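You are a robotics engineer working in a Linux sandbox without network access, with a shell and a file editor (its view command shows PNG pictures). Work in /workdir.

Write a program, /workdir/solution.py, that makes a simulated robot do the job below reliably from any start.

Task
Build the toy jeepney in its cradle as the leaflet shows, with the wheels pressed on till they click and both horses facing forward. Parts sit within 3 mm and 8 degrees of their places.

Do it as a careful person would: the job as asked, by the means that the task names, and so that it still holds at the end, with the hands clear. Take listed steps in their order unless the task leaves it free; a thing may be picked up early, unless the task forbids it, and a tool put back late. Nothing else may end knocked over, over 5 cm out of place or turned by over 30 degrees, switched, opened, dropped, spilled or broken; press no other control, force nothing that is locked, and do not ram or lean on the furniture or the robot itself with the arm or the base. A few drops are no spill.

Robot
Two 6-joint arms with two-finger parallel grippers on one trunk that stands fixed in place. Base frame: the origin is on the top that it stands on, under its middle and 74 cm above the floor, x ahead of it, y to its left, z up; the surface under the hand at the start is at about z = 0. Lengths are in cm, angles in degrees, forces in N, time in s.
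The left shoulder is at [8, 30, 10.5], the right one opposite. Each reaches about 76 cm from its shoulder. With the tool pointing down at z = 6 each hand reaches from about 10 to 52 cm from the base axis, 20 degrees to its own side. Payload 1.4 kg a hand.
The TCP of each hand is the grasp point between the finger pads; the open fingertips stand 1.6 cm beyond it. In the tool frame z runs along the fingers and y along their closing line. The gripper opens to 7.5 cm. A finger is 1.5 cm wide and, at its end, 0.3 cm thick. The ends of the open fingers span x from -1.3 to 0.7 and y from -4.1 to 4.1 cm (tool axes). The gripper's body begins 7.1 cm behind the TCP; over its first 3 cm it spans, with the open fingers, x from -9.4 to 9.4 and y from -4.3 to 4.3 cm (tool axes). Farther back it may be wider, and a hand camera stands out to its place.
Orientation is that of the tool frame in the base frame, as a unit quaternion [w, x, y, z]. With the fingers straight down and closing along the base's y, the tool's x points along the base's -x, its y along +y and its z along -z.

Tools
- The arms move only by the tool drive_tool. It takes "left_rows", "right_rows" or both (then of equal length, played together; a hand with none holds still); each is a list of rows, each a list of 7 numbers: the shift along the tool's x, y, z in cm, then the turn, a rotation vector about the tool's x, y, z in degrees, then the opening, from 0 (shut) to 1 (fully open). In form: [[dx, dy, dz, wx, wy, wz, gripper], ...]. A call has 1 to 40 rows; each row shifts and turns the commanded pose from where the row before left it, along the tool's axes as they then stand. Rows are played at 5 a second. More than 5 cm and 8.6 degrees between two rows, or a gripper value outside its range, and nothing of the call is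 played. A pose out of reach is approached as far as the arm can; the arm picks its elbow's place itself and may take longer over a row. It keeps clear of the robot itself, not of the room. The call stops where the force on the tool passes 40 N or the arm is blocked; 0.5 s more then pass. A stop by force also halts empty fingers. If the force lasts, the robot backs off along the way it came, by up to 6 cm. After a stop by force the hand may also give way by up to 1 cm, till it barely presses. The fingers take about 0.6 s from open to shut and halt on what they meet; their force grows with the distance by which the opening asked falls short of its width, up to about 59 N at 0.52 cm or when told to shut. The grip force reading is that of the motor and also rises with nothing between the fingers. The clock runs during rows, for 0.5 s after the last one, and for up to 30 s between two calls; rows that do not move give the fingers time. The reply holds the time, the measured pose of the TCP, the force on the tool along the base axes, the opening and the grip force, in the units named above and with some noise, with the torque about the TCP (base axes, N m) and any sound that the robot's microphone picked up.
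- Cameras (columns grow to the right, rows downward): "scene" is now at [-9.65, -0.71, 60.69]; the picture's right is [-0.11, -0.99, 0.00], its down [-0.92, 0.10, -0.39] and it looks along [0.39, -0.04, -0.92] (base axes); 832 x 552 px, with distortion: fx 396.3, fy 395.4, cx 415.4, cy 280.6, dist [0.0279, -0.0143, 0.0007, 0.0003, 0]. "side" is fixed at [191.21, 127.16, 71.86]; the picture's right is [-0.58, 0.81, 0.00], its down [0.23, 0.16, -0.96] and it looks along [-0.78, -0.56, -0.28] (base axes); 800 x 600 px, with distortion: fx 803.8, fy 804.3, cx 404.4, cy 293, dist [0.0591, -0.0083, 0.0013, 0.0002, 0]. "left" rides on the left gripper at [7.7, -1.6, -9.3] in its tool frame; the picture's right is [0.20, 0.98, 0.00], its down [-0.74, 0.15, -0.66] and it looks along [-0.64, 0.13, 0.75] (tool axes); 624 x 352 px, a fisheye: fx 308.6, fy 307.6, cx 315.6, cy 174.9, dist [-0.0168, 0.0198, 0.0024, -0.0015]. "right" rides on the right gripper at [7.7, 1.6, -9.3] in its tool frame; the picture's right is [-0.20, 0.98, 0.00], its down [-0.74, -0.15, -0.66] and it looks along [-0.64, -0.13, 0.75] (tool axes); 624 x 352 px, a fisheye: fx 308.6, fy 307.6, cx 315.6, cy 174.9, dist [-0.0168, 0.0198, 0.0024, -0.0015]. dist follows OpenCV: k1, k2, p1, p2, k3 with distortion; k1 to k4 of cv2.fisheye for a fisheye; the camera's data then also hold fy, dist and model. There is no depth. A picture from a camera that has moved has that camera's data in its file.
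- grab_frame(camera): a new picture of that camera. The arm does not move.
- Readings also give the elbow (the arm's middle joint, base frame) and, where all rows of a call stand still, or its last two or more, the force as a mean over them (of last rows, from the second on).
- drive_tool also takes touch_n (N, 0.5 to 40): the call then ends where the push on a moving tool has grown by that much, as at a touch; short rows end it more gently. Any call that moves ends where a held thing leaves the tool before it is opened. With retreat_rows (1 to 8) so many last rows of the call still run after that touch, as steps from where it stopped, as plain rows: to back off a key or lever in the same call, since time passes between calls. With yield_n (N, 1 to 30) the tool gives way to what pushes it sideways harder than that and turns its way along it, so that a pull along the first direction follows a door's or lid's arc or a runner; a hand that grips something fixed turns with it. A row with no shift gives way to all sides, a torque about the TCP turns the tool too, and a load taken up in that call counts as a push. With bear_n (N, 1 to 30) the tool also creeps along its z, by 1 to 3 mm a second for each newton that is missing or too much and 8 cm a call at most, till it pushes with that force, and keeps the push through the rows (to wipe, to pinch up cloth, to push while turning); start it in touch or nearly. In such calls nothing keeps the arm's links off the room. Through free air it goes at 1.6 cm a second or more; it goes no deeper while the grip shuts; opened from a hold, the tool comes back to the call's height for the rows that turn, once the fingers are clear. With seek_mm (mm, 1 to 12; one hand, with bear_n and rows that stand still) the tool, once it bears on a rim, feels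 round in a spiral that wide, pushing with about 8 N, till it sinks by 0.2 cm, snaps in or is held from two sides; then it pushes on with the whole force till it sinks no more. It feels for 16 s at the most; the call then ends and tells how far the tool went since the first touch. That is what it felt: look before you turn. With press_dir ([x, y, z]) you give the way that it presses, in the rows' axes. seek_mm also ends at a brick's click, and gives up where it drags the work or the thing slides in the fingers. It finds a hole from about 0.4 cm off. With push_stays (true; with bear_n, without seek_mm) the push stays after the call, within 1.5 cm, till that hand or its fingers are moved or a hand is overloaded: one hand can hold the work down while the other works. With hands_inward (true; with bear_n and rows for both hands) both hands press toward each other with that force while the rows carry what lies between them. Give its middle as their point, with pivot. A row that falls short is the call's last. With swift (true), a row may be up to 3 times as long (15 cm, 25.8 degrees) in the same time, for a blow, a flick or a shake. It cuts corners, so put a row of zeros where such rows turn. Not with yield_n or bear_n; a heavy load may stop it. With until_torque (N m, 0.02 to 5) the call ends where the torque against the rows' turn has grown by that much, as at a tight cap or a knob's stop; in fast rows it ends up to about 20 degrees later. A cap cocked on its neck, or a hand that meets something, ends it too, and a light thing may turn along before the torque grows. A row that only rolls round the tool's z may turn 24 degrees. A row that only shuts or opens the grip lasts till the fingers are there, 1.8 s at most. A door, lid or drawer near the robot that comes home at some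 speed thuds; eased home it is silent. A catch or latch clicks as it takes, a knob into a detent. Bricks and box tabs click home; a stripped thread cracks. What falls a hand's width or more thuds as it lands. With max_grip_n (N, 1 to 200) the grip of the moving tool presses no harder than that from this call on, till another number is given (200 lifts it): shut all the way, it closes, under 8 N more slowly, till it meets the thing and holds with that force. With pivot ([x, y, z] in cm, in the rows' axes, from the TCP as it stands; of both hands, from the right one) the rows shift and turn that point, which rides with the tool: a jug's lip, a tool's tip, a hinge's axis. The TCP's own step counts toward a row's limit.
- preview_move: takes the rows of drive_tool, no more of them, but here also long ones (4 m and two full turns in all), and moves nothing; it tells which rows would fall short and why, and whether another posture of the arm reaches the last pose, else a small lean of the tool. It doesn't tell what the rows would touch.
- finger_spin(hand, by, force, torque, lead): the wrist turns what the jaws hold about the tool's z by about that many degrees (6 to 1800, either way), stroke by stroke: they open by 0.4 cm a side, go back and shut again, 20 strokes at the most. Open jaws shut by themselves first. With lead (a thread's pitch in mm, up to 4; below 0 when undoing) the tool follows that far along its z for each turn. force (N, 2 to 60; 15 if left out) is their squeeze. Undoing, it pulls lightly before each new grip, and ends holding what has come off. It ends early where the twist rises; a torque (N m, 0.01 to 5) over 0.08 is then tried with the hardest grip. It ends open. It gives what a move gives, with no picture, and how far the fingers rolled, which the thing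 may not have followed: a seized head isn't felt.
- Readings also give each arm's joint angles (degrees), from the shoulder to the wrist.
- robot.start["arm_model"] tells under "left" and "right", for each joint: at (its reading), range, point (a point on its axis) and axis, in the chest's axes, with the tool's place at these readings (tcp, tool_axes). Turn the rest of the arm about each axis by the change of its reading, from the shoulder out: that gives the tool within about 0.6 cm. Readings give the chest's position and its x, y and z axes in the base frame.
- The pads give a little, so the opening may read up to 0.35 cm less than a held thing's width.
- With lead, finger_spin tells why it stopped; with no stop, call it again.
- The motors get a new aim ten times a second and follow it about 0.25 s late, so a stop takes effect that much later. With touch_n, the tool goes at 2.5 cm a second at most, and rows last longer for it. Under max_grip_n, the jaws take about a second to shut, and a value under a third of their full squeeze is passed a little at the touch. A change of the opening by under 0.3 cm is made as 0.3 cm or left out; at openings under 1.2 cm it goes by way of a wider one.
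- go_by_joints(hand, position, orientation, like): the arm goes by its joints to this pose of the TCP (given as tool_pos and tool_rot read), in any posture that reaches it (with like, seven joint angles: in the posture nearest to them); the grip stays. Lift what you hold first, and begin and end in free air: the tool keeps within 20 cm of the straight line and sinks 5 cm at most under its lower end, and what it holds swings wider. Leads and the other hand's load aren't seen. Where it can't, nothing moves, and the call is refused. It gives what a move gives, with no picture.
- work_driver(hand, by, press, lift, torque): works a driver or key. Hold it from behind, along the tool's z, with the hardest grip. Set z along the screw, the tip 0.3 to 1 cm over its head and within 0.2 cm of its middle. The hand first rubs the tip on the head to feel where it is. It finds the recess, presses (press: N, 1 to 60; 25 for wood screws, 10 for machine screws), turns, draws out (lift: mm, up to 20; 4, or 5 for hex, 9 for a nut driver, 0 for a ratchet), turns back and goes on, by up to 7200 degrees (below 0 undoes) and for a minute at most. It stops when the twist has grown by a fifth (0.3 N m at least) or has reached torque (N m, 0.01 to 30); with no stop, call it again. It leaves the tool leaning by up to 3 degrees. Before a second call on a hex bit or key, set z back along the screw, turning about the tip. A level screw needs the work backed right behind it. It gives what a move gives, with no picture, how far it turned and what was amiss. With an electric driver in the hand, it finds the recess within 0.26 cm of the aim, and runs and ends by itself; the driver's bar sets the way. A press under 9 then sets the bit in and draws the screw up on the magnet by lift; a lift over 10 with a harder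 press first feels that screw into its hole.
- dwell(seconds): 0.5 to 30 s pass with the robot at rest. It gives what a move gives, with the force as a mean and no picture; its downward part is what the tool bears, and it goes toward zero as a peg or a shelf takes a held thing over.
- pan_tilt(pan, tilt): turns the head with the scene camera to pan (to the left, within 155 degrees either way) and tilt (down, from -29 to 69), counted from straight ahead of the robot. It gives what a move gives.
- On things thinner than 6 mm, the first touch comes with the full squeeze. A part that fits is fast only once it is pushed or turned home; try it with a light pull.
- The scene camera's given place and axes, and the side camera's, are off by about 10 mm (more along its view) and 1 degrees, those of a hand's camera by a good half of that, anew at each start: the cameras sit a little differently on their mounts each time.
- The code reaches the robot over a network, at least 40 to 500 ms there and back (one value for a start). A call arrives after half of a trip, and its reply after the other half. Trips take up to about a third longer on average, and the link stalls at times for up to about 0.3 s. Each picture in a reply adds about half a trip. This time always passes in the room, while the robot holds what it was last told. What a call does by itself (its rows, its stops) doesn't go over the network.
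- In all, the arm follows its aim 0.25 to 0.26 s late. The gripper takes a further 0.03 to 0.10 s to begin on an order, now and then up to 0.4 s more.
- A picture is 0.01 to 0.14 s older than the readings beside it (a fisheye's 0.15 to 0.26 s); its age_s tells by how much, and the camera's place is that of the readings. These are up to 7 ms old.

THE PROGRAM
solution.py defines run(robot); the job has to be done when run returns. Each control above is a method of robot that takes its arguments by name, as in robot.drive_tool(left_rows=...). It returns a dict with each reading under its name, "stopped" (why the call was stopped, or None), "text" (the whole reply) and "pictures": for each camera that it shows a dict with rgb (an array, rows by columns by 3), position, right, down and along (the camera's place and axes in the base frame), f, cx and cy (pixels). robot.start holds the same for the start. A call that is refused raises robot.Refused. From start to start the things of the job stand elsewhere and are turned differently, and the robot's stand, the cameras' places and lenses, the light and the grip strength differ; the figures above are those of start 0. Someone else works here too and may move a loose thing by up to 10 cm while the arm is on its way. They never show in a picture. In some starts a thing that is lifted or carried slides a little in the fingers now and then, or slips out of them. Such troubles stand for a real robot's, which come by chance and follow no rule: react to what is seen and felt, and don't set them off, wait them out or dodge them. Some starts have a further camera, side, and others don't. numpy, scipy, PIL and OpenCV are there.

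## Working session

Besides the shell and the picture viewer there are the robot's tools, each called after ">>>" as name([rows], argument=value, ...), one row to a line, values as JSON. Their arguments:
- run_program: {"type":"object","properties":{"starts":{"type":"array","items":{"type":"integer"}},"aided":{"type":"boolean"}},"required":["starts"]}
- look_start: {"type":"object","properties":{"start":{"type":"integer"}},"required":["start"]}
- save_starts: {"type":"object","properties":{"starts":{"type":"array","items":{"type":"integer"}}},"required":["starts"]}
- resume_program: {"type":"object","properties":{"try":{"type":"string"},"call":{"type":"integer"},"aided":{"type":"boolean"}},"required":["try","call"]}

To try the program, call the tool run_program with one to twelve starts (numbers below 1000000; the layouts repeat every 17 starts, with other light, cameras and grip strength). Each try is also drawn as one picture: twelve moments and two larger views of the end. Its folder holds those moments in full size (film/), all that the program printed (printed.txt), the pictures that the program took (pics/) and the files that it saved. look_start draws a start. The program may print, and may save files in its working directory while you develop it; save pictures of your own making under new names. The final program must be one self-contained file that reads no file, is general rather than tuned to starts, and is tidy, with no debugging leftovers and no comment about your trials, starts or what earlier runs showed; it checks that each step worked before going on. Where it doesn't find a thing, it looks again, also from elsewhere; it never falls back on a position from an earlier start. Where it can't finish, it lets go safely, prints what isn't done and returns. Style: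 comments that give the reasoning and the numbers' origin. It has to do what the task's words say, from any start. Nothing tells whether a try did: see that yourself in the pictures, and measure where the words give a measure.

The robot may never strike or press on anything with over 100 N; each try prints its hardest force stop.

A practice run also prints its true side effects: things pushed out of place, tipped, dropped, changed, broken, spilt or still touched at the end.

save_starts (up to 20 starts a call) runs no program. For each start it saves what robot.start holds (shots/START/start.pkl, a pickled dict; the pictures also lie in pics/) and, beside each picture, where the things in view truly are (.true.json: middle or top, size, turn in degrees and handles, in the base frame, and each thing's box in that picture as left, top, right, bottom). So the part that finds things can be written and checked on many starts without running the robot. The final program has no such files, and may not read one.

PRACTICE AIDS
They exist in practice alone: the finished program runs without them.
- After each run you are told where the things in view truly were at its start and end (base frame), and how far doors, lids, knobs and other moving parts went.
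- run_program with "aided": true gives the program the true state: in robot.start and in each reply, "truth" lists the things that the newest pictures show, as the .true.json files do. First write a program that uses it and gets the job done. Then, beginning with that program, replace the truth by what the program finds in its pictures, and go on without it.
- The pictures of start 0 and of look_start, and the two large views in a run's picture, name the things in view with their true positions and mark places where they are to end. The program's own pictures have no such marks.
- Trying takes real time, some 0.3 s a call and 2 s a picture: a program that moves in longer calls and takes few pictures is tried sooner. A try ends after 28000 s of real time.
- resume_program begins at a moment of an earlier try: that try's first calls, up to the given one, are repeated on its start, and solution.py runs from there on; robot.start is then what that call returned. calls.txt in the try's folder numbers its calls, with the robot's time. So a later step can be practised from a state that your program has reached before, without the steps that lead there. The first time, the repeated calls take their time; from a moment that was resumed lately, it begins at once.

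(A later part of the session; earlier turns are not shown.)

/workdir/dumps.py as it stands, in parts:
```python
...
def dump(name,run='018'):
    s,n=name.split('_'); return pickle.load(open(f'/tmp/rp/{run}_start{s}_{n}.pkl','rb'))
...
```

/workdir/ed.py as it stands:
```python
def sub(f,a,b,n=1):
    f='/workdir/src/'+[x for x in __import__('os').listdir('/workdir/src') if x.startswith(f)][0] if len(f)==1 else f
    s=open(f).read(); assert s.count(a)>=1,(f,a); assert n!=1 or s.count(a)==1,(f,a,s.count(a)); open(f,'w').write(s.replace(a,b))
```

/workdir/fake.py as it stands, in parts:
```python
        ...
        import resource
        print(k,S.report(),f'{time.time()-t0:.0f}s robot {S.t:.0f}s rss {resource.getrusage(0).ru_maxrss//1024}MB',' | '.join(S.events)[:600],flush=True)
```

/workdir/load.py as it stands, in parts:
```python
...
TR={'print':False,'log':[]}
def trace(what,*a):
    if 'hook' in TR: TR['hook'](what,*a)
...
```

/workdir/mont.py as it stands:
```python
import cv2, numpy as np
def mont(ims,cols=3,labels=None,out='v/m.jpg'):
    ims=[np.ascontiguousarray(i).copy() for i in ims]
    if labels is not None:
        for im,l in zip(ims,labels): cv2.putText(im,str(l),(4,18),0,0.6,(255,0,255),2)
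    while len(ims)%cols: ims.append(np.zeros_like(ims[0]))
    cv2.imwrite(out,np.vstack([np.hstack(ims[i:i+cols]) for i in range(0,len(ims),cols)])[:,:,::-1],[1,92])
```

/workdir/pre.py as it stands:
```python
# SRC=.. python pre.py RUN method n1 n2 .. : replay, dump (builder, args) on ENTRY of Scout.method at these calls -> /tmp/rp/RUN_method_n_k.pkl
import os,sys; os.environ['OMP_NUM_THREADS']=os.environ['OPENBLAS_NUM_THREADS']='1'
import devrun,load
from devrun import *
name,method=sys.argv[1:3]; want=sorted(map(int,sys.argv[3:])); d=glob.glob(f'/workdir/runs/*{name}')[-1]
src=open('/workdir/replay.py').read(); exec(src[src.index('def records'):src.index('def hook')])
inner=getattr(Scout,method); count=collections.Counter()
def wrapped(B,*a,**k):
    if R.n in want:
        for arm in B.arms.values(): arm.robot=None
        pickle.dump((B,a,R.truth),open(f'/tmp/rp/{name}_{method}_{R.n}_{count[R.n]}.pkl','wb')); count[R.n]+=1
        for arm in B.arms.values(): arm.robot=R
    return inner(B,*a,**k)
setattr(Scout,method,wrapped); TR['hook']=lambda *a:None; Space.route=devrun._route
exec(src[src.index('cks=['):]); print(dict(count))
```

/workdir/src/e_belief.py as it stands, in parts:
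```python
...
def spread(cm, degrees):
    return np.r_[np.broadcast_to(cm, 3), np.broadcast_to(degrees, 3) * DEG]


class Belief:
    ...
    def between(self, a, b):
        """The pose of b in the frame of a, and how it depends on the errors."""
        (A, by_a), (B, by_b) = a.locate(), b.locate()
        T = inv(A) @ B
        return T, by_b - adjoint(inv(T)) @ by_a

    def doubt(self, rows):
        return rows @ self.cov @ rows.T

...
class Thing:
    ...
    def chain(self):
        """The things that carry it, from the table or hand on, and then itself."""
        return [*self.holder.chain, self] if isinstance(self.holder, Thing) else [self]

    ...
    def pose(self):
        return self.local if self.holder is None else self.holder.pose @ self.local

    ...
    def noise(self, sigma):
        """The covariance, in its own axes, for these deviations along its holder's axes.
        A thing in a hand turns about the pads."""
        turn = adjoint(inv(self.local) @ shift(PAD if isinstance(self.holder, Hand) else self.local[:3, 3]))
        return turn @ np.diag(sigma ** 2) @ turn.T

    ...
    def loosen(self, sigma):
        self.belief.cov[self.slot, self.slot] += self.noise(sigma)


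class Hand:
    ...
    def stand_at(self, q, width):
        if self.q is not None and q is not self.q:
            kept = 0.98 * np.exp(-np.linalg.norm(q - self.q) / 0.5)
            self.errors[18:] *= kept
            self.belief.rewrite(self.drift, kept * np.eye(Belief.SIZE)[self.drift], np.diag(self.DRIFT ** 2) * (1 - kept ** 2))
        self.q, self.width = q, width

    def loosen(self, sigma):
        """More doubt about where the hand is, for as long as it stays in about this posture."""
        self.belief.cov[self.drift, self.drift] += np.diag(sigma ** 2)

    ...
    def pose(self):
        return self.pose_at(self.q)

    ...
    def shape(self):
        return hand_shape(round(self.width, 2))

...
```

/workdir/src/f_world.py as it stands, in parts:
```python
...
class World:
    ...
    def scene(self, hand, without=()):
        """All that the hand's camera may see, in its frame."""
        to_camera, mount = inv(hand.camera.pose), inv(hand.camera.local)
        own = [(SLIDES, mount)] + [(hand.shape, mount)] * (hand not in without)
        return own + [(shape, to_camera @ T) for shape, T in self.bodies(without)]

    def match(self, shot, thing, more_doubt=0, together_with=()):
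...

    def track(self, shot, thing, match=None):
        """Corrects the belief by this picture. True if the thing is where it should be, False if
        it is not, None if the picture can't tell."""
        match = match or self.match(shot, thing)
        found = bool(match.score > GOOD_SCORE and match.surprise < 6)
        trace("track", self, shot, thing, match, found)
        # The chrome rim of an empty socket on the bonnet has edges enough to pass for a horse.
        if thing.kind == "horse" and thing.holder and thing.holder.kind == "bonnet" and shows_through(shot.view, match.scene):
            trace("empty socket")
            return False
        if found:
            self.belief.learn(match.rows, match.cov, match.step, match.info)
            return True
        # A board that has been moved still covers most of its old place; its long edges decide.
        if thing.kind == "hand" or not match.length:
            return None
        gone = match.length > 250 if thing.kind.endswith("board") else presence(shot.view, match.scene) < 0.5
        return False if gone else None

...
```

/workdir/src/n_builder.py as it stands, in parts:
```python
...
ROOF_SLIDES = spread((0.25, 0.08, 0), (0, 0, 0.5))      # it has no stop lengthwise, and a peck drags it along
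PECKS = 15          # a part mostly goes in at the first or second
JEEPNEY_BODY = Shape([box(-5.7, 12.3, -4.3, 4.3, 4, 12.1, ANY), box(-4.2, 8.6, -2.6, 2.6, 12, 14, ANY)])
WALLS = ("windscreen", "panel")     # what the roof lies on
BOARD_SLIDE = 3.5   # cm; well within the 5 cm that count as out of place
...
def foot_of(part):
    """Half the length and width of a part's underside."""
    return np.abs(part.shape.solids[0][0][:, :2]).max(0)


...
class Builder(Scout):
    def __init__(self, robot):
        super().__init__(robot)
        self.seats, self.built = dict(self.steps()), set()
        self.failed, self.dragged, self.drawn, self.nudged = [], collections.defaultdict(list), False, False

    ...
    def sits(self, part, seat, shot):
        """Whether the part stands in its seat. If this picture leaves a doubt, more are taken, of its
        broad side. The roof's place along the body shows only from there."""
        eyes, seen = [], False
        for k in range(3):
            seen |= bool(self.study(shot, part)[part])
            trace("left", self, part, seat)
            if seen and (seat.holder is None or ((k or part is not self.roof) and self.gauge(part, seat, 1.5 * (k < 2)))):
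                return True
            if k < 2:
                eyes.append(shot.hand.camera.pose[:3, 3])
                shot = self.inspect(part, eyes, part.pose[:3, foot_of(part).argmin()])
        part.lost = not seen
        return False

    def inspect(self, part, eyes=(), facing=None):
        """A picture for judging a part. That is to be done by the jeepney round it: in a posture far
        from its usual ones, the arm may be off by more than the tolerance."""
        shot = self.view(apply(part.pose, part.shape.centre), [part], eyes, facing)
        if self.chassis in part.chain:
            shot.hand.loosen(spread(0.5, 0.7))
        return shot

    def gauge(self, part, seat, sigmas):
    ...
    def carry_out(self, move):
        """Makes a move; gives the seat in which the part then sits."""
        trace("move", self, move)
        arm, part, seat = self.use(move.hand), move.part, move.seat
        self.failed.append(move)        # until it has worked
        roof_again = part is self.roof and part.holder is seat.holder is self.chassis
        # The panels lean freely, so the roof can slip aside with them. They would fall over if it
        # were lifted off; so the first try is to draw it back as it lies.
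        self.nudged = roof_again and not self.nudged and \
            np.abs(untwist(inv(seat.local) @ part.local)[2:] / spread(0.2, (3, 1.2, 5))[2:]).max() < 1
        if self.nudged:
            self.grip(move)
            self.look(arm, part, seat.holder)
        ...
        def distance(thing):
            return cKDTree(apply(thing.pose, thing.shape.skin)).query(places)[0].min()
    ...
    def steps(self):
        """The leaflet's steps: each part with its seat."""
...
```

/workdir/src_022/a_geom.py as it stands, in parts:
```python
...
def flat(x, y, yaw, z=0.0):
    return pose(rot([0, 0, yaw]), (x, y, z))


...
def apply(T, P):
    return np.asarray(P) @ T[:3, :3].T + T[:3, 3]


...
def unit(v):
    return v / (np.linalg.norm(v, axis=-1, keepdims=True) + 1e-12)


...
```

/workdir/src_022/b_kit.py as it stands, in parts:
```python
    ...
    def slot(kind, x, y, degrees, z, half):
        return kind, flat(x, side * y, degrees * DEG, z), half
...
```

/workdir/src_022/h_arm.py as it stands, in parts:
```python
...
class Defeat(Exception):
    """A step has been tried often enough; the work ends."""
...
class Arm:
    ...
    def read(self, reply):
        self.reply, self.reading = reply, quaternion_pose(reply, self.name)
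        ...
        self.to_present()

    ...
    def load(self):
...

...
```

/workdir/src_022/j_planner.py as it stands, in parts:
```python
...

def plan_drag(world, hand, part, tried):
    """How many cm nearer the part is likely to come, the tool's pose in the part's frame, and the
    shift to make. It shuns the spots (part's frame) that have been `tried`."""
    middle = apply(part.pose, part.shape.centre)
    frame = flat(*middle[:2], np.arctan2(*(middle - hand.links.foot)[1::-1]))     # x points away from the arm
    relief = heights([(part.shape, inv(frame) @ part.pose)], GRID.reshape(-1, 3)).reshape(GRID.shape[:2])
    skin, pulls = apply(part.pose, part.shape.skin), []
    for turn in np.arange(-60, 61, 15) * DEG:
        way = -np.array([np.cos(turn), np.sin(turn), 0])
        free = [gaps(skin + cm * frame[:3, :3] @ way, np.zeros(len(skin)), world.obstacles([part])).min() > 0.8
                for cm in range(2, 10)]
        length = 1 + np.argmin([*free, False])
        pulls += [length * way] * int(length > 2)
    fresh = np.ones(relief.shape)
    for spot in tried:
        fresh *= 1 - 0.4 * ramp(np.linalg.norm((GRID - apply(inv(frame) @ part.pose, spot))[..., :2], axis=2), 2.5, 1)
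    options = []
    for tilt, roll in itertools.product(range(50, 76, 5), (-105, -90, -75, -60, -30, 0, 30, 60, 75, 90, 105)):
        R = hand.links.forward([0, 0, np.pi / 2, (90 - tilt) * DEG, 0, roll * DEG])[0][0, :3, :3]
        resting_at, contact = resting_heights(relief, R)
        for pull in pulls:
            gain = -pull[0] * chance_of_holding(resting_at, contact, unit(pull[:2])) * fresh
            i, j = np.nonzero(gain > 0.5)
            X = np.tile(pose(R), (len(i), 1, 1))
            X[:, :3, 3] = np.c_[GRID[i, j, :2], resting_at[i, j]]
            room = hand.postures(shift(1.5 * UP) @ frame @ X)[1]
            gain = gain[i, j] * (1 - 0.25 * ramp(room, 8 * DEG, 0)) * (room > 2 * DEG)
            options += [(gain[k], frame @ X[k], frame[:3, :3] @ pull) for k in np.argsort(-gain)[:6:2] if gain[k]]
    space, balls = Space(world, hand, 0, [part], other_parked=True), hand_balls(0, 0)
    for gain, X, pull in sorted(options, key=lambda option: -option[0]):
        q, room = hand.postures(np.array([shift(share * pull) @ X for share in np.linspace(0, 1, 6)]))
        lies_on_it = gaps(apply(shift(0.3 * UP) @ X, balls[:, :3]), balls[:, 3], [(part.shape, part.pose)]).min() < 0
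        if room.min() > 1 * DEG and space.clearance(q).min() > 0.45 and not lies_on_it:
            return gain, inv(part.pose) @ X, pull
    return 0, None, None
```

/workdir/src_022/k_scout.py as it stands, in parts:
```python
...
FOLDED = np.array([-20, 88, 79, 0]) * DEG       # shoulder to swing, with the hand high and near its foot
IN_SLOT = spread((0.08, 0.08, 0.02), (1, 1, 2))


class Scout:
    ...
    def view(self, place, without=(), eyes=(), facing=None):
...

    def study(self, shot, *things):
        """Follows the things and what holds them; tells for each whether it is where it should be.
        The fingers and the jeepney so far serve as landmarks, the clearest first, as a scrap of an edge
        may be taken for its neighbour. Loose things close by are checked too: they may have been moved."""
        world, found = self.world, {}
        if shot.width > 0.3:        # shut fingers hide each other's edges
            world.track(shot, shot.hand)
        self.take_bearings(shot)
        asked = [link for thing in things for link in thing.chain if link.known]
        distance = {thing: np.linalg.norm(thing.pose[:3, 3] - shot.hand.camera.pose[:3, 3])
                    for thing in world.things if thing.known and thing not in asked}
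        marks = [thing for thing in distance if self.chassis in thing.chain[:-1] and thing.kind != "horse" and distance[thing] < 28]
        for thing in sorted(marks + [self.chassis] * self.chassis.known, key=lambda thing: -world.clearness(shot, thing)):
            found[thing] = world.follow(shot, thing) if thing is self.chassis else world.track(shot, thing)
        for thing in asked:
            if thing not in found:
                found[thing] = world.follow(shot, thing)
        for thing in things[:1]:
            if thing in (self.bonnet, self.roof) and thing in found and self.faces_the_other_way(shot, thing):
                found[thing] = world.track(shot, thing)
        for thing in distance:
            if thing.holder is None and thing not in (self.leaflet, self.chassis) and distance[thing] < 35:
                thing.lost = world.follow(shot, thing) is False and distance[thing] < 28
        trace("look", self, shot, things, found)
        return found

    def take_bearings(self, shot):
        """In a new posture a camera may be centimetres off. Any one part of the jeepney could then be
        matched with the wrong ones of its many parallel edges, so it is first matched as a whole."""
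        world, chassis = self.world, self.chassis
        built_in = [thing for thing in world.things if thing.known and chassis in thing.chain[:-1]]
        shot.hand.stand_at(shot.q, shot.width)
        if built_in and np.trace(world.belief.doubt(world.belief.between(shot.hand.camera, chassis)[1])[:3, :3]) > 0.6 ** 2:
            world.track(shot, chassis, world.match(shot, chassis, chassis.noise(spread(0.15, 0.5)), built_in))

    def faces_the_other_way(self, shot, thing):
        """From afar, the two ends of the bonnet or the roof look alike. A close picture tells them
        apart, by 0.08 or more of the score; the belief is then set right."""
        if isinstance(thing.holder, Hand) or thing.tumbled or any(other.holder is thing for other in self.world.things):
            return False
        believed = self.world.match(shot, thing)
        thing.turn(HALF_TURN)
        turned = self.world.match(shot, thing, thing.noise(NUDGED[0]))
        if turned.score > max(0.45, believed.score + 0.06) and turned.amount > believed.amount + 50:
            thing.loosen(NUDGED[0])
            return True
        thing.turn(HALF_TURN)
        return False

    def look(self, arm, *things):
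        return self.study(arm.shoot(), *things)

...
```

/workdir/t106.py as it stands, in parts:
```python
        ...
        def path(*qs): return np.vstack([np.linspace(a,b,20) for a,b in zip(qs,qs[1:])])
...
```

View /workdir/v/m.jpg

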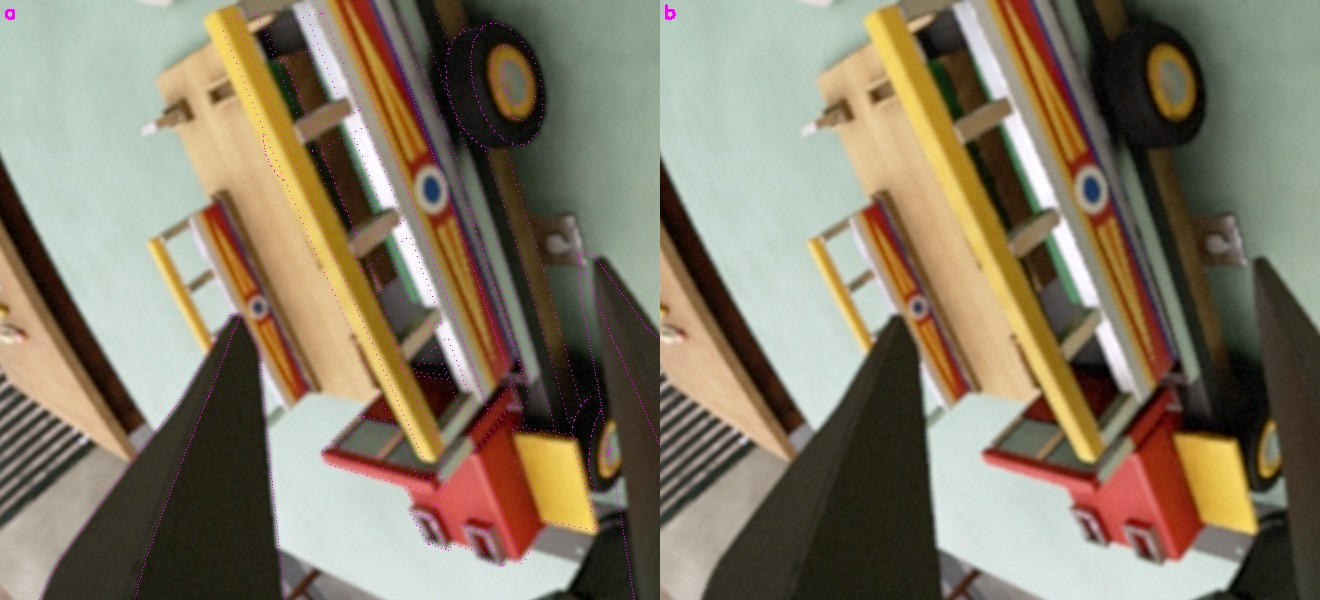

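```bash
cd /workdir && export OMP_NUM_THREADS=1 OPENBLAS_NUM_THREADS=1; cat > t146.py <<'EOF'
from load import *
TR['hook']=lambda *a:None
out=[]
for f in sorted(glob.glob('/tmp/rp/*_study_*'))[int(sys.argv[1])::2]:
    B,a,truth=pickle.load(open(f,'rb')); shot=a[0]; W=B.world; ch=B.chassis
    if len(a)<2 or shot.width<7 or ch not in a[1].chain: continue
    for h in W.hands.values(): h.drift=slice(h.slot.stop-6,h.slot.stop)
    built=[t for t in W.things if t.known and ch in t.chain[:-1]]
    m=W.match(shot,ch,ch.noise(spread(.6,1.2)),built); p=apply(inv(ch.pose)@a[1].pose,a[1].shape.centre); A,Bp=apply(m.scene[0][1],p),apply(m.pose,p)
    d=Bp-A; out.append((np.linalg.norm(np.cross(d,unit(A))),np.linalg.norm(d),m.score,m.length,os.path.basename(f)[9:-6]))
pickle.dump(out,open(f'/tmp/t146_{sys.argv[1]}.pkl','wb'))
EOF
(python t146.py 0 & python t146.py 1; wait); python - <<'EOF'
import pickle,numpy as np
o=sorted(sum((pickle.load(open(f'/tmp/t146_{k}.pkl','rb')) for k in (0,1)),[]),reverse=True)
for r in o[:18]: print(np.round(r[:4],2),r[4])
A=np.array([r[:4] for r in o]); print(np.percentile(A,(0,2,10,50,90),axis=0).round(2))
EOF
```

```text
[3.03000e+00 3.11000e+00 4.50000e-01 2.66307e+03] 200_study_310
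[2.47000e+00 2.48000e+00 3.50000e-01 1.65011e+03] 199_study_288
[1.49000e+00 1.50000e+00 4.90000e-01 1.80077e+03] 199_study_511
[1.04000e+00 1.08000e+00 5.00000e-01 2.82797e+03] 199_study_513
[9.30000e-01 1.45000e+00 2.80000e-01 2.76886e+03] 199_study_286
[8.10000e-01 8.20000e-01 4.80000e-01 1.82581e+03] 199_study_552
[7.20000e-01 7.30000e-01 3.90000e-01 2.44576e+03] 196_study_359
[5.80000e-01 5.90000e-01 3.70000e-01 1.77632e+03] 199_study_554
[5.40000e-01 6.40000e-01 4.90000e-01 2.73972e+03] 199_study_558
[3.20000e-01 4.60000e-01 3.90000e-01 2.49837e+03] 199_study_556
[2.90000e-01 2.90000e-01 5.70000e-01 3.23942e+03] 201_study_312
[2.90000e-01 2.90000e-01 3.40000e-01 2.29041e+03] 196_study_373
[2.70000e-01 4.20000e-01 5.10000e-01 3.50793e+03] 190_study_410
[2.40000e-01 2.60000e-01 4.90000e-01 3.18375e+03] 196_study_477
[2.30000e-01 2.40000e-01 5.70000e-01 1.32181e+03] 196_study_481
[2.30000e-01 2.70000e-01 4.90000e-01 3.14504e+03] 196_study_552
[2.20000e-01 2.80000e-01 5.70000e-01 2.28502e+03] 201_study_314
[2.20000e-01 4.00000e-01 4.70000e-01 2.52413e+03] 196_study_377
[[2.00000e-02 2.00000e-02 2.80000e-01 9.39540e+02]
 [2.00000e-02 4.00000e-02 3.60000e-01 1.13373e+03]
 [4.00000e-02 8.00000e-02 4.70000e-01 1.45254e+03]
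 [1.10000e-01 1.60000e-01 5.70000e-01 2.37963e+03]
 [2.30000e-01 2.90000e-01 6.50000e-01 3.23942e+03]]
```

```bash
cd /workdir && export OMP_NUM_THREADS=1 OPENBLAS_NUM_THREADS=1; cat > e141.py <<'EOF'
from ed import sub
sub('n','''                shot = self.inspect(part, eyes, part.pose[:3, foot_of(part).argmin()])
        part.lost = not seen
        return False

    def inspect(self, part, eyes=(), facing=None):
        """A picture for judging a part. That is to be done by the jeepney round it: in a posture far
        from its usual ones, the arm may be off by more than the tolerance."""
        shot = self.view(apply(part.pose, part.shape.centre), [part], eyes, facing)
        if self.chassis in part.chain:
            shot.hand.loosen(spread(0.5, 0.7))
        return shot
''','''                shot = self.inspect(part, eyes, part.pose[:3, foot_of(part).argmin()])
        part.lost = not seen
        return False
''')
sub('k','''        world, chassis = self.world, self.chassis
        built_in = [thing for thing in world.things if thing.known and chassis in thing.chain[:-1]]
        shot.hand.stand_at(shot.q, shot.width)
        if built_in and np.trace(world.belief.doubt(world.belief.between(shot.hand.camera, chassis)[1])[:3, :3]) > 0.6 ** 2:
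            world.track(shot, chassis, world.match(shot, chassis, chassis.noise(spread(0.15, 0.5)), built_in))
''','''        world, chassis = self.world, self.chassis
        shot.hand.stand_at(shot.q, shot.width)
        if self.built_in() and np.trace(world.belief.doubt(world.belief.between(shot.hand.camera, chassis)[1])[:3, :3]) > 0.6 ** 2:
            world.track(shot, chassis, world.match(shot, chassis, chassis.noise(spread(0.15, 0.5)), self.built_in()), WHOLE_SCORE)

    def built_in(self):
        return [thing for thing in self.world.things if thing.known and self.chassis in thing.chain[:-1]]

    def inspect(self, part, eyes=(), facing=None):
        """A picture for judging a part. The jeepney should show within 3 mm of where it is expected.
        If it does not, the arm is known less well than it was thought to be, and the part is not to blame."""
        middle, chassis = apply(part.pose, part.shape.centre), self.chassis
        shot = self.view(middle, [part], eyes, facing)
        if chassis in part.chain:
            match = self.world.match(shot, chassis, chassis.noise(spread(0.6, 1.2)), self.built_in())
            expected, seen = (apply(T @ inv(chassis.pose), middle) for T in (match.scene[0][1], match.pose))
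            astray = np.linalg.norm(np.cross(seen, unit(expected)))
            if match.score > WHOLE_SCORE and astray > 0.4:
                trace("astray", astray)
                shot.hand.loosen(spread(astray, astray))
        return shot
''')
sub('k','''        marks = [thing for thing in distance if self.chassis in thing.chain[:-1] and thing.kind != "horse" and distance[thing] < 28]
''','''        marks = [thing for thing in self.built_in() if thing.kind != "horse" and distance.get(thing, np.inf) < 28]
''')
sub('k','''IN_SLOT = spread((0.08, 0.08, 0.02), (1, 1, 2))
''','''IN_SLOT = spread((0.08, 0.08, 0.02), (1, 1, 2))
WHOLE_SCORE = 0.24      # the jeepney as a whole has so many edges that chance gives it about 0.2 at most
''')
sub('f','''    def track(self, shot, thing, match=None):''','''    def track(self, shot, thing, match=None, enough=GOOD_SCORE):''')
sub('f','''bool(match.score > GOOD_SCORE and match.surprise < 6)''','''bool(match.score > enough and match.surprise < 6)''')
sub('n','''        arm, part, seat = self.use(move.hand), move.part, move.seat
''','''        self.moves += 1
        if self.moves > MOST_MOVES:
            raise Defeat("too much has gone wrong")
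        arm, part, seat = self.use(move.hand), move.part, move.seat
''')
sub('n','''        self.seats, self.built = dict(self.steps()), set()
''','''        self.seats, self.built, self.moves = dict(self.steps()), set(), 0
''')
sub('n','''PECKS = 15          # a part mostly goes in at the first or second
''','''PECKS = 15          # a part mostly goes in at the first or second
MOST_MOVES = 45     # the 14 parts take about 20, with changes of grip and second tries
''')
EOF
python e141.py; cat > t147.py <<'EOF'
from load import *
def hook(what,*a):
    if what=='track': W,shot,t,m,f=a; log.append(f"{getattr(t,'kind','hand')}{'' if f else '!'} {m.score:.2f}/{getattr(m,'surprise',0):.1f}/{m.length:.0f}")
    if what in('empty socket','astray'): log.append(what+str(np.round(a,2)))
TR['hook']=hook
for n in sys.argv[1:]:
    B,a,truth=pickle.load(open(f'/tmp/rp/022_start{n.split(":")[0]}_study_{n.split(":")[1]}_0.pkl','rb')); shot=a[0]; W=B.world; log=[]
    for h in W.hands.values(): h.drift=slice(h.slot.stop-6,h.slot.stop)
    B.view=lambda *x,**k: shot; t=a[1]; B.inspect(t)
    B.study(*a)
    print(n,t.kind,(inv(B.chassis.pose)@t.pose)[:3,3].round(2),', '.join(l for l in log if not l.endswith('/0')))
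EOF
python t147.py 199:286 199:288 199:511 199:513 199:552 199:554 199:558 200:310 196:359 203:421 | cut -c1-260; sed -n '/def clear_hands/,/def steps/p' src/n_builder.py
```

```text
199:286 panel [ 4.33 -3.5   5.07] astray[0.93], hand 0.58/1.6/799, chassis 0.29/0.5/2671, chassis 0.38/0.9/466, wheel 0.45/3.0/371, bench! 0.14/1.7/277, windscreen 0.54/1.7/165, bench 0.36/0.3/59, panel 0.48/2.8/958, right board 0.67/3.6/492
199:288 panel [ 4.48 -3.87  5.32] astray[2.47], hand 0.40/0.8/912, chassis 0.41/2.1/1725, chassis 0.51/0.8/359, panel 0.49/1.0/587, right board 0.80/4.0/434, sign 0.94/2.4/76
199:511 horse [-10.56   1.59   8.23] astray[1.49], hand 0.46/0.7/769, chassis 0.50/1.8/1856, chassis! 0.35/0.3/150, bonnet 0.64/0.4/317, horse 0.61/0.7/45
199:513 horse [-11.66   1.28   8.27] astray[1.04], hand 0.53/0.6/881, chassis 0.50/1.3/2890, chassis 0.50/1.3/430, bonnet 0.51/1.5/299, horse! 0.15/0.7/31, right board 0.68/3.1/248
199:552 horse [-10.63   1.64   8.3 ] astray[0.81], hand 0.45/0.5/761, chassis 0.48/1.6/1847, chassis 0.38/1.3/133, bonnet 0.58/2.2/312, horse 0.57/1.0/50
199:554 bonnet [-9.23 -0.04  4.82] astray[0.58], hand 0.58/1.0/787, chassis 0.38/1.4/1745, roof 0.58/0.8/642, chassis! 0.32/0.7/214, sign 0.70/0.9/87, bonnet 0.52/2.8/306, right board 0.72/3.0/443
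199:558 bonnet [-9.1   0.62  4.71] astray[0.54], hand 0.48/0.7/664, chassis 0.46/1.4/2870, roof 0.68/1.5/1029, wheel 0.59/1.6/455, panel 0.44/2.8/286, chassis! 0.35/1.1/253, windscreen 0.60/0.6/80, sign! 0.05/0.9/68, bonnet 0.64/1.0/377, right board 0.80/1.4/1
200:310 panel [3.85 3.64 5.13] astray[3.03], hand 0.61/1.4/856, chassis 0.46/1.1/2633, panel 0.62/0.7/696, chassis 0.47/0.4/419, wheel 0.42/1.5/333, bench 0.60/0.9/212, bench 0.79/0.9/39, panel 0.70/1.0/654, right board 0.83/1.2/437
196:359 roof [ 3.19 -0.3  10.73] astray[0.72], hand 0.59/0.2/868, chassis 0.41/0.9/2395, chassis 0.37/0.7/346, panel! 0.21/1.9/309, wheel 0.56/0.9/25, roof 0.40/1.5/1386, right board 0.77/0.8/304
203:421 roof [ 3.28  0.15 10.54] hand 0.75/0.4/910, bonnet 0.61/1.3/652, panel 0.36/1.1/382, chassis! 0.34/1.5/316, wheel 0.66/1.4/202, windscreen! 0.31/0.2/20, bench! 0.01/0.0/22, roof 0.62/1.7/1808, horse 0.70/1.0/54
    def clear_hands(self):
        """Sets down what is still held, and parks the arms."""
        for arm, _ in itertools.product(self.arms.values(), range(3)):
            with contextlib.suppress(Setback):
                if arm.load:
                    self.clear_away(arm.load, [])
                if np.abs(arm.q - arm.hand.parking).max() > 0.1:
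                    arm.travel(arm.hand.parking)

    def steps(self):
```

```bash
cd /workdir && export OMP_NUM_THREADS=1 OPENBLAS_NUM_THREADS=1; python - <<'EOF'
from ed import sub
sub('n','''        if self.moves > MOST_MOVES:
            raise Defeat("too much has gone wrong")
''','')
sub('n','''        for _ in range(20):
            try:
''','''        for _ in range(20):
            if self.moves > MOST_MOVES:
                break
            try:
''')
EOF
rm -f /tmp/rp/*; sed -i 's/inner=getattr(Scout,method)/Scout=Builder; inner=getattr(Scout,method)/' pre.py; SRC=src_022 python pre.py 022_start192 drag 184 190 205 2>&1 | tail -1; python ov.py 022_start192 186 190 194 196 203 205 cols=2 >/dev/null 2>&1; sed -n 1,75p src/d_arm.py
```

```text
{184: 1}


# ----------------------------------------------------------------------------------------------
# Kinematics. Joints here are (slew, shoulder, elbow, pitch, swing, roll), alike for both arms,
# with swing 0 for a straight wrist. The lengths are those of robot.start["arm_model"].
# ----------------------------------------------------------------------------------------------
SHOULDER, UPPER_ARM, WRIST = (2.0, 10.5), 26.4, 7.4
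FOREARM, FOREARM_RISE = np.hypot(24.5, 6.0), np.arctan2(6.0, 24.5)
WRIST_IN_TOOL = np.array([-4.41, 0, -16.63])
LEVEL_TOOL = np.array([[0.0, 0, 1], [0, 1, 0], [-1, 0, 0]])


def turns(axis, angles):
    R = np.zeros((len(angles), 3, 3))
    i, j = (axis + 1) % 3, (axis + 2) % 3
    R[:, axis, axis] = 1
    R[:, i, i] = R[:, j, j] = np.cos(angles)
    R[:, j, i], R[:, i, j] = np.sin(angles), -np.sin(angles)
    return R


class Linkage:
    """Forward and inverse kinematics of one arm, for many postures at once."""

    def __init__(self, model):
        used = [0, 1, 3, 4, 5, 6]
        self.foot = np.r_[model["point"][0][:2], 0.0]
        spans = np.array(model["range"])[used] - np.array([0, 0, 0, 0, 90, 0])[:, None]
        spans[0] *= model["axis"][0][2]
        self.low, self.high = np.sort(spans * DEG, axis=1).T

    def forward(self, q):
        """Tool poses; the places of shoulder, elbow, pitch joint and wrist; the swing axis."""
        q = np.atleast_2d(q)
        slew = turns(2, q[:, 0])
        forearm, pitch = q[:, 1] + q[:, 2] - np.pi / 2 - FOREARM_RISE, q[:, 1:4].sum(1) - np.pi / 2
        joints = [self.foot + slew @ np.array([SHOULDER[0], 0, SHOULDER[1]])]
        for length, dip in ((UPPER_ARM, q[:, 1] - np.pi / 2), (FOREARM, forearm), (WRIST, pitch)):
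            link = slew @ turns(1, dip)
            joints.append(joints[-1] + length * link[:, :, 0])
        T = np.tile(np.eye(4), (len(q), 1, 1))
        T[:, :3, :3] = link @ turns(2, q[:, 4]) @ turns(0, q[:, 5]) @ LEVEL_TOOL
        T[:, :3, 3] = joints[-1] - T[:, :3, :3] @ WRIST_IN_TOOL
        return T, np.stack(joints, 1), link[:, :, 2]

    def inverse(self, T, bias=0):
        """Joint readings for tool poses, if the joints stand `bias` beyond them; and their room."""
        T = np.reshape(T, (-1, 4, 4))
        w = T[:, :3, 3] + T[:, :3, :3] @ WRIST_IN_TOOL - self.foot
        middle = (self.low[0] + self.high[0]) / 2
        slew = (np.arctan2(w[:, 1], w[:, 0]) - middle + np.pi) % (2 * np.pi) + middle - np.pi
        R = turns(2, -slew) @ T[:, :3, :3] @ LEVEL_TOOL.T
        pitch, swing = np.arctan2(-R[:, 2, 0], R[:, 0, 0]), np.arcsin(np.clip(R[:, 1, 0], -1, 1))
        roll = np.arctan2(-R[:, 1, 2], R[:, 1, 1])
        out = np.hypot(w[:, 0], w[:, 1]) - WRIST * np.cos(pitch) - SHOULDER[0]
        up = w[:, 2] + WRIST * np.sin(pitch) - SHOULDER[1]
        cos_bend = (out ** 2 + up ** 2 - UPPER_ARM ** 2 - FOREARM ** 2) / (2 * UPPER_ARM * FOREARM)
        bend = np.arccos(np.clip(cos_bend, -1, 1))
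        shoulder = np.arctan2(out, up) - np.arctan2(FOREARM * np.sin(bend), UPPER_ARM + FOREARM * np.cos(bend))
        elbow = bend + FOREARM_RISE
        q = np.c_[slew, shoulder, elbow, pitch + np.pi / 2 - shoulder - elbow, swing, roll]
        return q - bias, np.where(np.abs(cos_bend) < 1, self.room(q - bias), -1)

    def jacobian(self, q):
        """How the tool moves, in its own axes, with each joint."""
        nearby = self.forward(q + 1e-4 * np.eye(7, 6, -1))[0]
        steps = inv(nearby[0]) @ nearby[1:] * 1e4
        return np.c_[steps[:, :3, 3], steps[:, [2, 0, 1], [1, 2, 0]]].T

    def room(self, q):
        """Distance (rad) from the limits. A straight elbow counts as one, and so does a wrist within
        7 cm of the slew axis, where small steps of the tool ask for great ones of that joint."""
        forearm, pitch = q[:, 1] + q[:, 2] - FOREARM_RISE, q[:, 1:4].sum(1)
        out = SHOULDER[0] + UPPER_ARM * np.sin(q[:, 1]) + FOREARM * np.sin(forearm) + WRIST * np.sin(pitch)
        return np.c_[q - self.low, self.high - q, (q[:, 2] - FOREARM_RISE) / 3, (out - 7) / 15].min(1)
```

View /workdir/v/m.jpg

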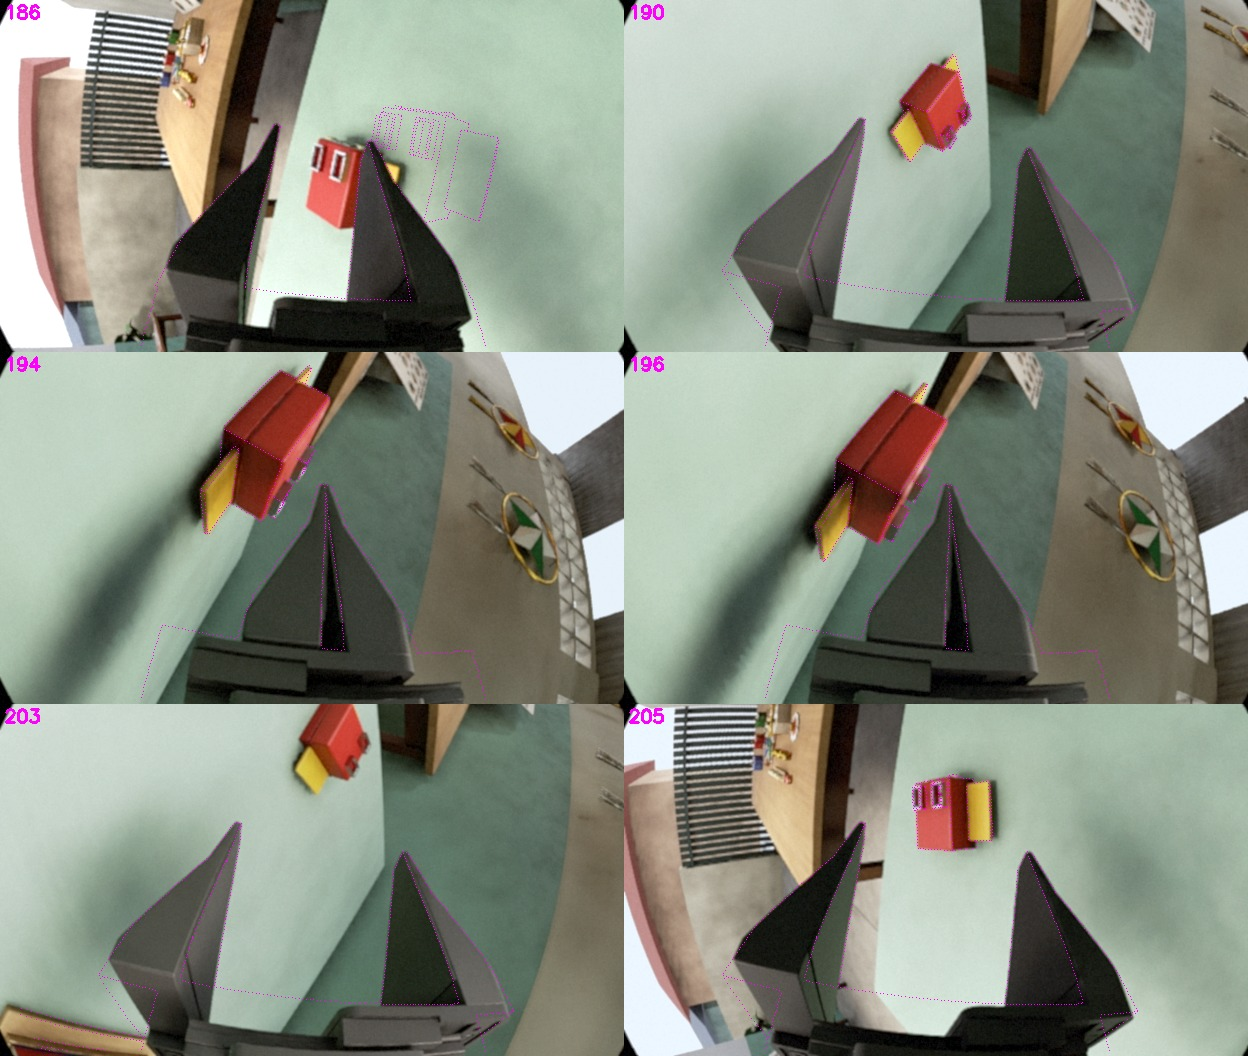

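```bash
cd /workdir && export OMP_NUM_THREADS=1 OPENBLAS_NUM_THREADS=1; cat > t148.py <<'EOF'
from load import *
import load,inspect
TR['hook']=lambda *a:None
B,a,truth=pickle.load(open('/tmp/rp/022_start192_drag_184_0.pkl','rb')); W=B.world; part=a[0]; hand=B.left.hand
for h in W.hands.values(): h.drift=slice(h.slot.stop-6,h.slot.stop)
print(hand.links.foot,part.pose[:3,3])
src=open('src/j_planner.py').read(); src=src[src.index('def plan_drag'):]
for name,reps in (('as is',[]),('gain .1',[('gain > 0.5','gain > 0.1')]),('tilts',[('gain > 0.5','gain > 0.1'),('range(50, 76, 5)','range(50, 86, 5)')]),('room',[('gain > 0.5','gain > 0.1'),('range(50, 76, 5)','range(50, 86, 5)'),('room > 2 * DEG','room > 0.7 * DEG'),('room.min() > 1 * DEG','room.min() > 0.5 * DEG')])):
    s=src
    for x,y in reps: assert x in s; s=s.replace(x,y)
    ns=dict(vars(load)); exec(s,ns); out=[]; t0=time.time()
    for x,y,yaw in ((79.2,64.6,153),(79.2,64.6,142),(79.2,64.6,110),(79.2,64.6,60),(77.5,63.8,153),(77.5,63.8,20)):
        part.local=flat(x,y,yaw*DEG); g,X,pull=ns['plan_drag'](W,hand,part,[]); out.append(f'{g:.2f}'+('' if not g else f' {X[:3,3].round(1)}'))
    print(name,out,f'{time.time()-t0:.0f}s')
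EOF
python t148.py
```

```text
[ 6. 30.  0.] [76.87 56.39 -0.01]
as is ['0.00', '0.50 [3.7 5.7 1.9]', '0.60 [-3.9  6.3  1.7]', '0.00', '0.00', '3.37 [-3.5  0.5  4.6]'] 23s
gain .1 ['0.00', '0.50 [3.7 5.7 1.9]', '0.60 [-3.9  6.3  1.7]', '0.00', '0.00', '3.37 [-3.5  0.5  4.6]'] 21s
tilts ['0.00', '0.50 [3.7 5.7 1.9]', '0.60 [-3.9  6.3  1.7]', '1.23 [-4.1  1.3  4.4]', '0.00', '3.37 [-3.5  0.5  4.6]'] 27s
room ['0.00', '0.55 [3.8 5.4 1.8]', '0.60 [-3.9  6.3  1.7]', '1.23 [-4.1  1.3  4.4]', '0.00', '3.37 [-3.5  0.5  4.6]'] 28s
```

```bash
cd /workdir && export OMP_NUM_THREADS=1 OPENBLAS_NUM_THREADS=1; python - <<'EOF'
from ed import sub
sub('j','range(50, 76, 5)','range(50, 81, 5)')
EOF
sed -n 1,60p fake.py | cut -c1-220; cat sol_main.py
```

```text
# rendering fake robot, for logic bugs only
from devrun import *
import devrun
RGB={TABLE:(182,200,184),BLACK:(30,30,32),CHROME:(170,172,176),WOOD:(200,160,105),RED:(190,40,40),YELLOW:(225,190,50),BLUE:(45,75,170),GREEN:(40,130,70),ANY:(120,120,120),FINGER:(40,40,42),PAPER:(225,215,195),LIGHT:(200,
RGB=np.array([RGB[k] for k in range(16)],float)
BACK={v:k for k,v in NAMES.items()}
FORCE=os.environ.get('FORCE','').split()
class Sim:
    class Refused(Exception): pass
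    def __init__(s,k,seed=0,slip=0,move=0):
        s.start=pickle.load(open(f'/workdir/shots/{k}/start.pkl','rb')); s.W=W=true_world(k) if seed<58 else rand_world(k+17*seed); s.rng=g=np.random.default_rng(seed+100*k); s.slip,s.move=slip,move
        s.cmd={h:quaternion_pose(s.start,h) for h in W.hands}; s.read=dict(s.cmd); s.t=0; s.events=[]; s.F={h:np.zeros(3) for h in W.hands}; s.snapped=set(); s.heard=''
        for h,H in W.hands.items():
            H.errors[:18]=g.normal(size=18)*np.sqrt(np.diag(W.belief.cov)[H.slot][:18])*.7; H.q=H.links.inverse(s.cmd[h])[0][0]; H.width=7.5
            H.camera.local=H.camera.local@twist(g.normal(size=6)*spread(.3,.4))
        x,y=np.meshgrid(np.arange(624.),np.arange(352.)); s.px=np.stack([x,y],-1).reshape(-1,2); s.rays={h:H.lens.rays(s.px) for h,H in W.hands.items()}
        by=lambda k:[t for t in W.things if t.kind==k]; C=by('chassis')[0]; s.C=C; s.seats=[]
        for sd in SIDES:
            s.seats+=[('wheel',C,flat(x,sd*5.05,(1-sd)*np.pi/2,3),np.array([0,sd,0])) for x in AXLES_X]+[('bench',C,shift(5.7,sd*1.95,DECK),UP),('panel',C,shift(4.2,sd*3.54,DECK),UP),('horse',by('bonnet')[0],shift(-1.79,
            b=by('left board' if sd>0 else 'right board')[0]; s.seats+=[(k,b,T,UP) for k,T,_ in board_slots(sd)]+[('horse',b,T@flat(0,0,np.pi/2*(k!='panel')),UP) for k,T,_ in board_slots(sd) if k in('windscreen','sign','
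        s.seats+=[('windscreen',C,shift(-4.41,0,DECK),UP),('bonnet',C,shift(-8.76,0,DECK),UP),('roof',C,shift(3.3,0,10.41),UP),('sign',by('roof')[0],shift(-7.08,0,1.16),UP)]
    def ev(s,*a): m=' '.join(map(str,a)); s.events.append(f'{s.t:.0f}:'+m); log('   SIM',m)
    def held(s,H): return next((t for t in s.W.things if t.holder is H),None)
    def near_seat(s,p,P):
        for k,h,L,way in s.seats:
            if k!=p.kind: continue
            S=h.pose@L; w=h.pose[:3,:3]@way; d=(P-S)[:3,3]; gap=d@w; lat=np.linalg.norm(d-gap*w)
            if k=='panel' and lat<1: lat=abs(d@S[:3,1]); gap-=7.4*abs(P[2,0])*(abs(P[2,0])<.2)
            if lat<.8 and -1.5<gap<(1.05 if way[2]==0 else .8): return h,L,w,gap,lat
    def drop(s,p,why):
        P=p.pose; m=apply(P,p.shape.centre); p.holder=None; g=s.rng
        for r in range(200):
            RS=[(0,0,0)]+TUMBLED.get(p.kind,[]); turn=RS[g.integers(len(RS)) if why!='forced' else int(FORCE[1])]; T=flat(*(m[:2]+g.normal(size=2)*(1+r/10)),g.uniform(0,7))@resting(p.kind,turn); sk=apply(T,p.shape.skin)
            if gaps(sk,np.zeros(len(sk)),s.W.bodies([p])).min()>.2: break
        p.local=T; s.ev(why,p.kind,turn)
    def row(s,h,r):
        H=s.W.hands[h]; s.cmd[h]=T=s.cmd[h]@twist(np.r_[r[:3],np.array(r[3:6])*DEG]); p=s.held(H); s.F[h]=np.zeros(3)
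        if np.abs(r[:6]).max()>1e-4: s.lag=twist(s.rng.normal(size=6)*spread(.03,.1))
        T=T@s.lag; (q,),(room,)=H.links.inverse(T)
        if room<-.1 and s.t>getattr(s,'lim',-9)+8: s.lim=s.t; s.ev('LIMIT',f'{room:.2f}')
        if p:
            if getattr(p,'touch',None):
                T0,w,axle,fl=p.touch; push=-(apply(T,PAD)-apply(T0,PAD))@w
                if push>0:
                    s.F[h]=w*push*(4 if axle else 25)
                    if axle and fl==.1 and push*4>14 and p not in s.snapped: s.snapped.add(p); s.heard='heard: snap'; T0=shift(-.1*w)@T0; p.touch=(T0,w,axle,0)
                    T=T0; (q,),_=H.links.inverse(T)
                else: p.touch=None
            ns=None if getattr(p,'touch',None) else s.near_seat(p,H.pose_at(q)@p.local)
            if ns:
                hh,L,w,gap,lat=ns; axle=abs(w[2])<.5; floor=(1.0 if axle else .75) if lat>(.25 if axle else .2) and not getattr(p,'inside',0) else (.1 if axle and p not in s.snapped else 0)
                p.inside=floor<.5
                if gap<floor:
                    push=(floor-gap); T=shift(push*w)@T; s.F[h]=w*push*(4 if axle else 25); (q,),_=H.links.inverse(T); p.touch=(T,w,axle,floor)
            elif not getattr(p,'touch',None): p.inside=0
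        elif H.width<.3:
            tips=np.array([(x,y,1.6) for x in(-.68,.54) for y in(-.29,.29)]); X=H.pose_at(q)
            for t in s.W.things:
                if t.kind in FACES and t.holder is None:
                    tp=apply(X,tips); tp=tp[tp[:,2].argmin()]; d=t.shape.cast(apply(inv(t.pose),tp+10*UP),-t.pose[2:3,:3])[0][0]
import sys,os; sys.path.insert(0,'/workdir')
os.environ['OMP_NUM_THREADS']=os.environ['OPENBLAS_NUM_THREADS']='1'
import devrun,load
from devrun import *
cv2.setNumThreads(1)
def run(robot):
    devrun.STOP_IF_LOST=True; main(robot,None,72)
```

```bash
cd /workdir && export OMP_NUM_THREADS=1 OPENBLAS_NUM_THREADS=1; time ( (timeout 420 python fake.py 12 2>&1 | tail -4 | cut -c1-400) & (timeout 420 python fake.py 1007 2>&1 | tail -4 | cut -c1-400); wait); grep -c astray /tmp/fk/12/log.txt /tmp/fk/1007/log.txt; grep -c "empty socket" /tmp/fk/12/log.txt /tmp/fk/1007/log.txt; grep -E "CHECKPOINT|SETBACK" /tmp/fk/1007/log.txt | tail -3
```

```text
The horse is in place.
The horse is in place.
The jeepney is built.
12 OK 114s robot 632s rss 351MB 
The horse is in place.
The horse is in place.
The jeepney is built.
1007 OK 128s robot 613s rss 324MB 1:HIT leaflet -0.7
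/tmp/fk/12/log.txt:2
/tmp/fk/1007/log.txt:0
/tmp/fk/12/log.txt:0
/tmp/fk/1007/log.txt:0
CHECKPOINT 12 call 331
CHECKPOINT 13 call 355
CHECKPOINT 14 call 372
real	2m9.312s
user	3m58.812s
sys	0m2.225s
```

```bash
cd /workdir && tail -5 mem.txt; sort -k3 -n mem.txt | tail -2; cat bg.sh; free -m; rm -rf /tmp/rp/*; cp -r src src_023; cp sol_main.py solution.py; ls STOP 2>/dev/null; df -h /workdir /tmp | tail -2
```

```text
bash: line 194: setsid: command not found
bash: line 194: setsid: command not found
# bg.sh first last [opts] : fake runs in the background while memory allows
export OMP_NUM_THREADS=1 OPENBLAS_NUM_THREADS=1
for k in $(seq $1 $2); do
  [ -e /workdir/STOPBG ] && exit
  nice -n 19 timeout 1500 python fake.py $k ${@:3} 2>&1 | grep -v "is in place" | tr '\n' ' ' | cut -c1-900 >> /workdir/bg.txt & p=$!
  while kill -0 $p 2>/dev/null; do
  done
done
               total        used        free      shared  buff/cache   available
Mem:            3984         382        2890          13         989        3602
Swap:              0           0           0
/dev/vda        252G   22G   60G  27% /
/dev/vda        252G   22G   60G  27% /
```

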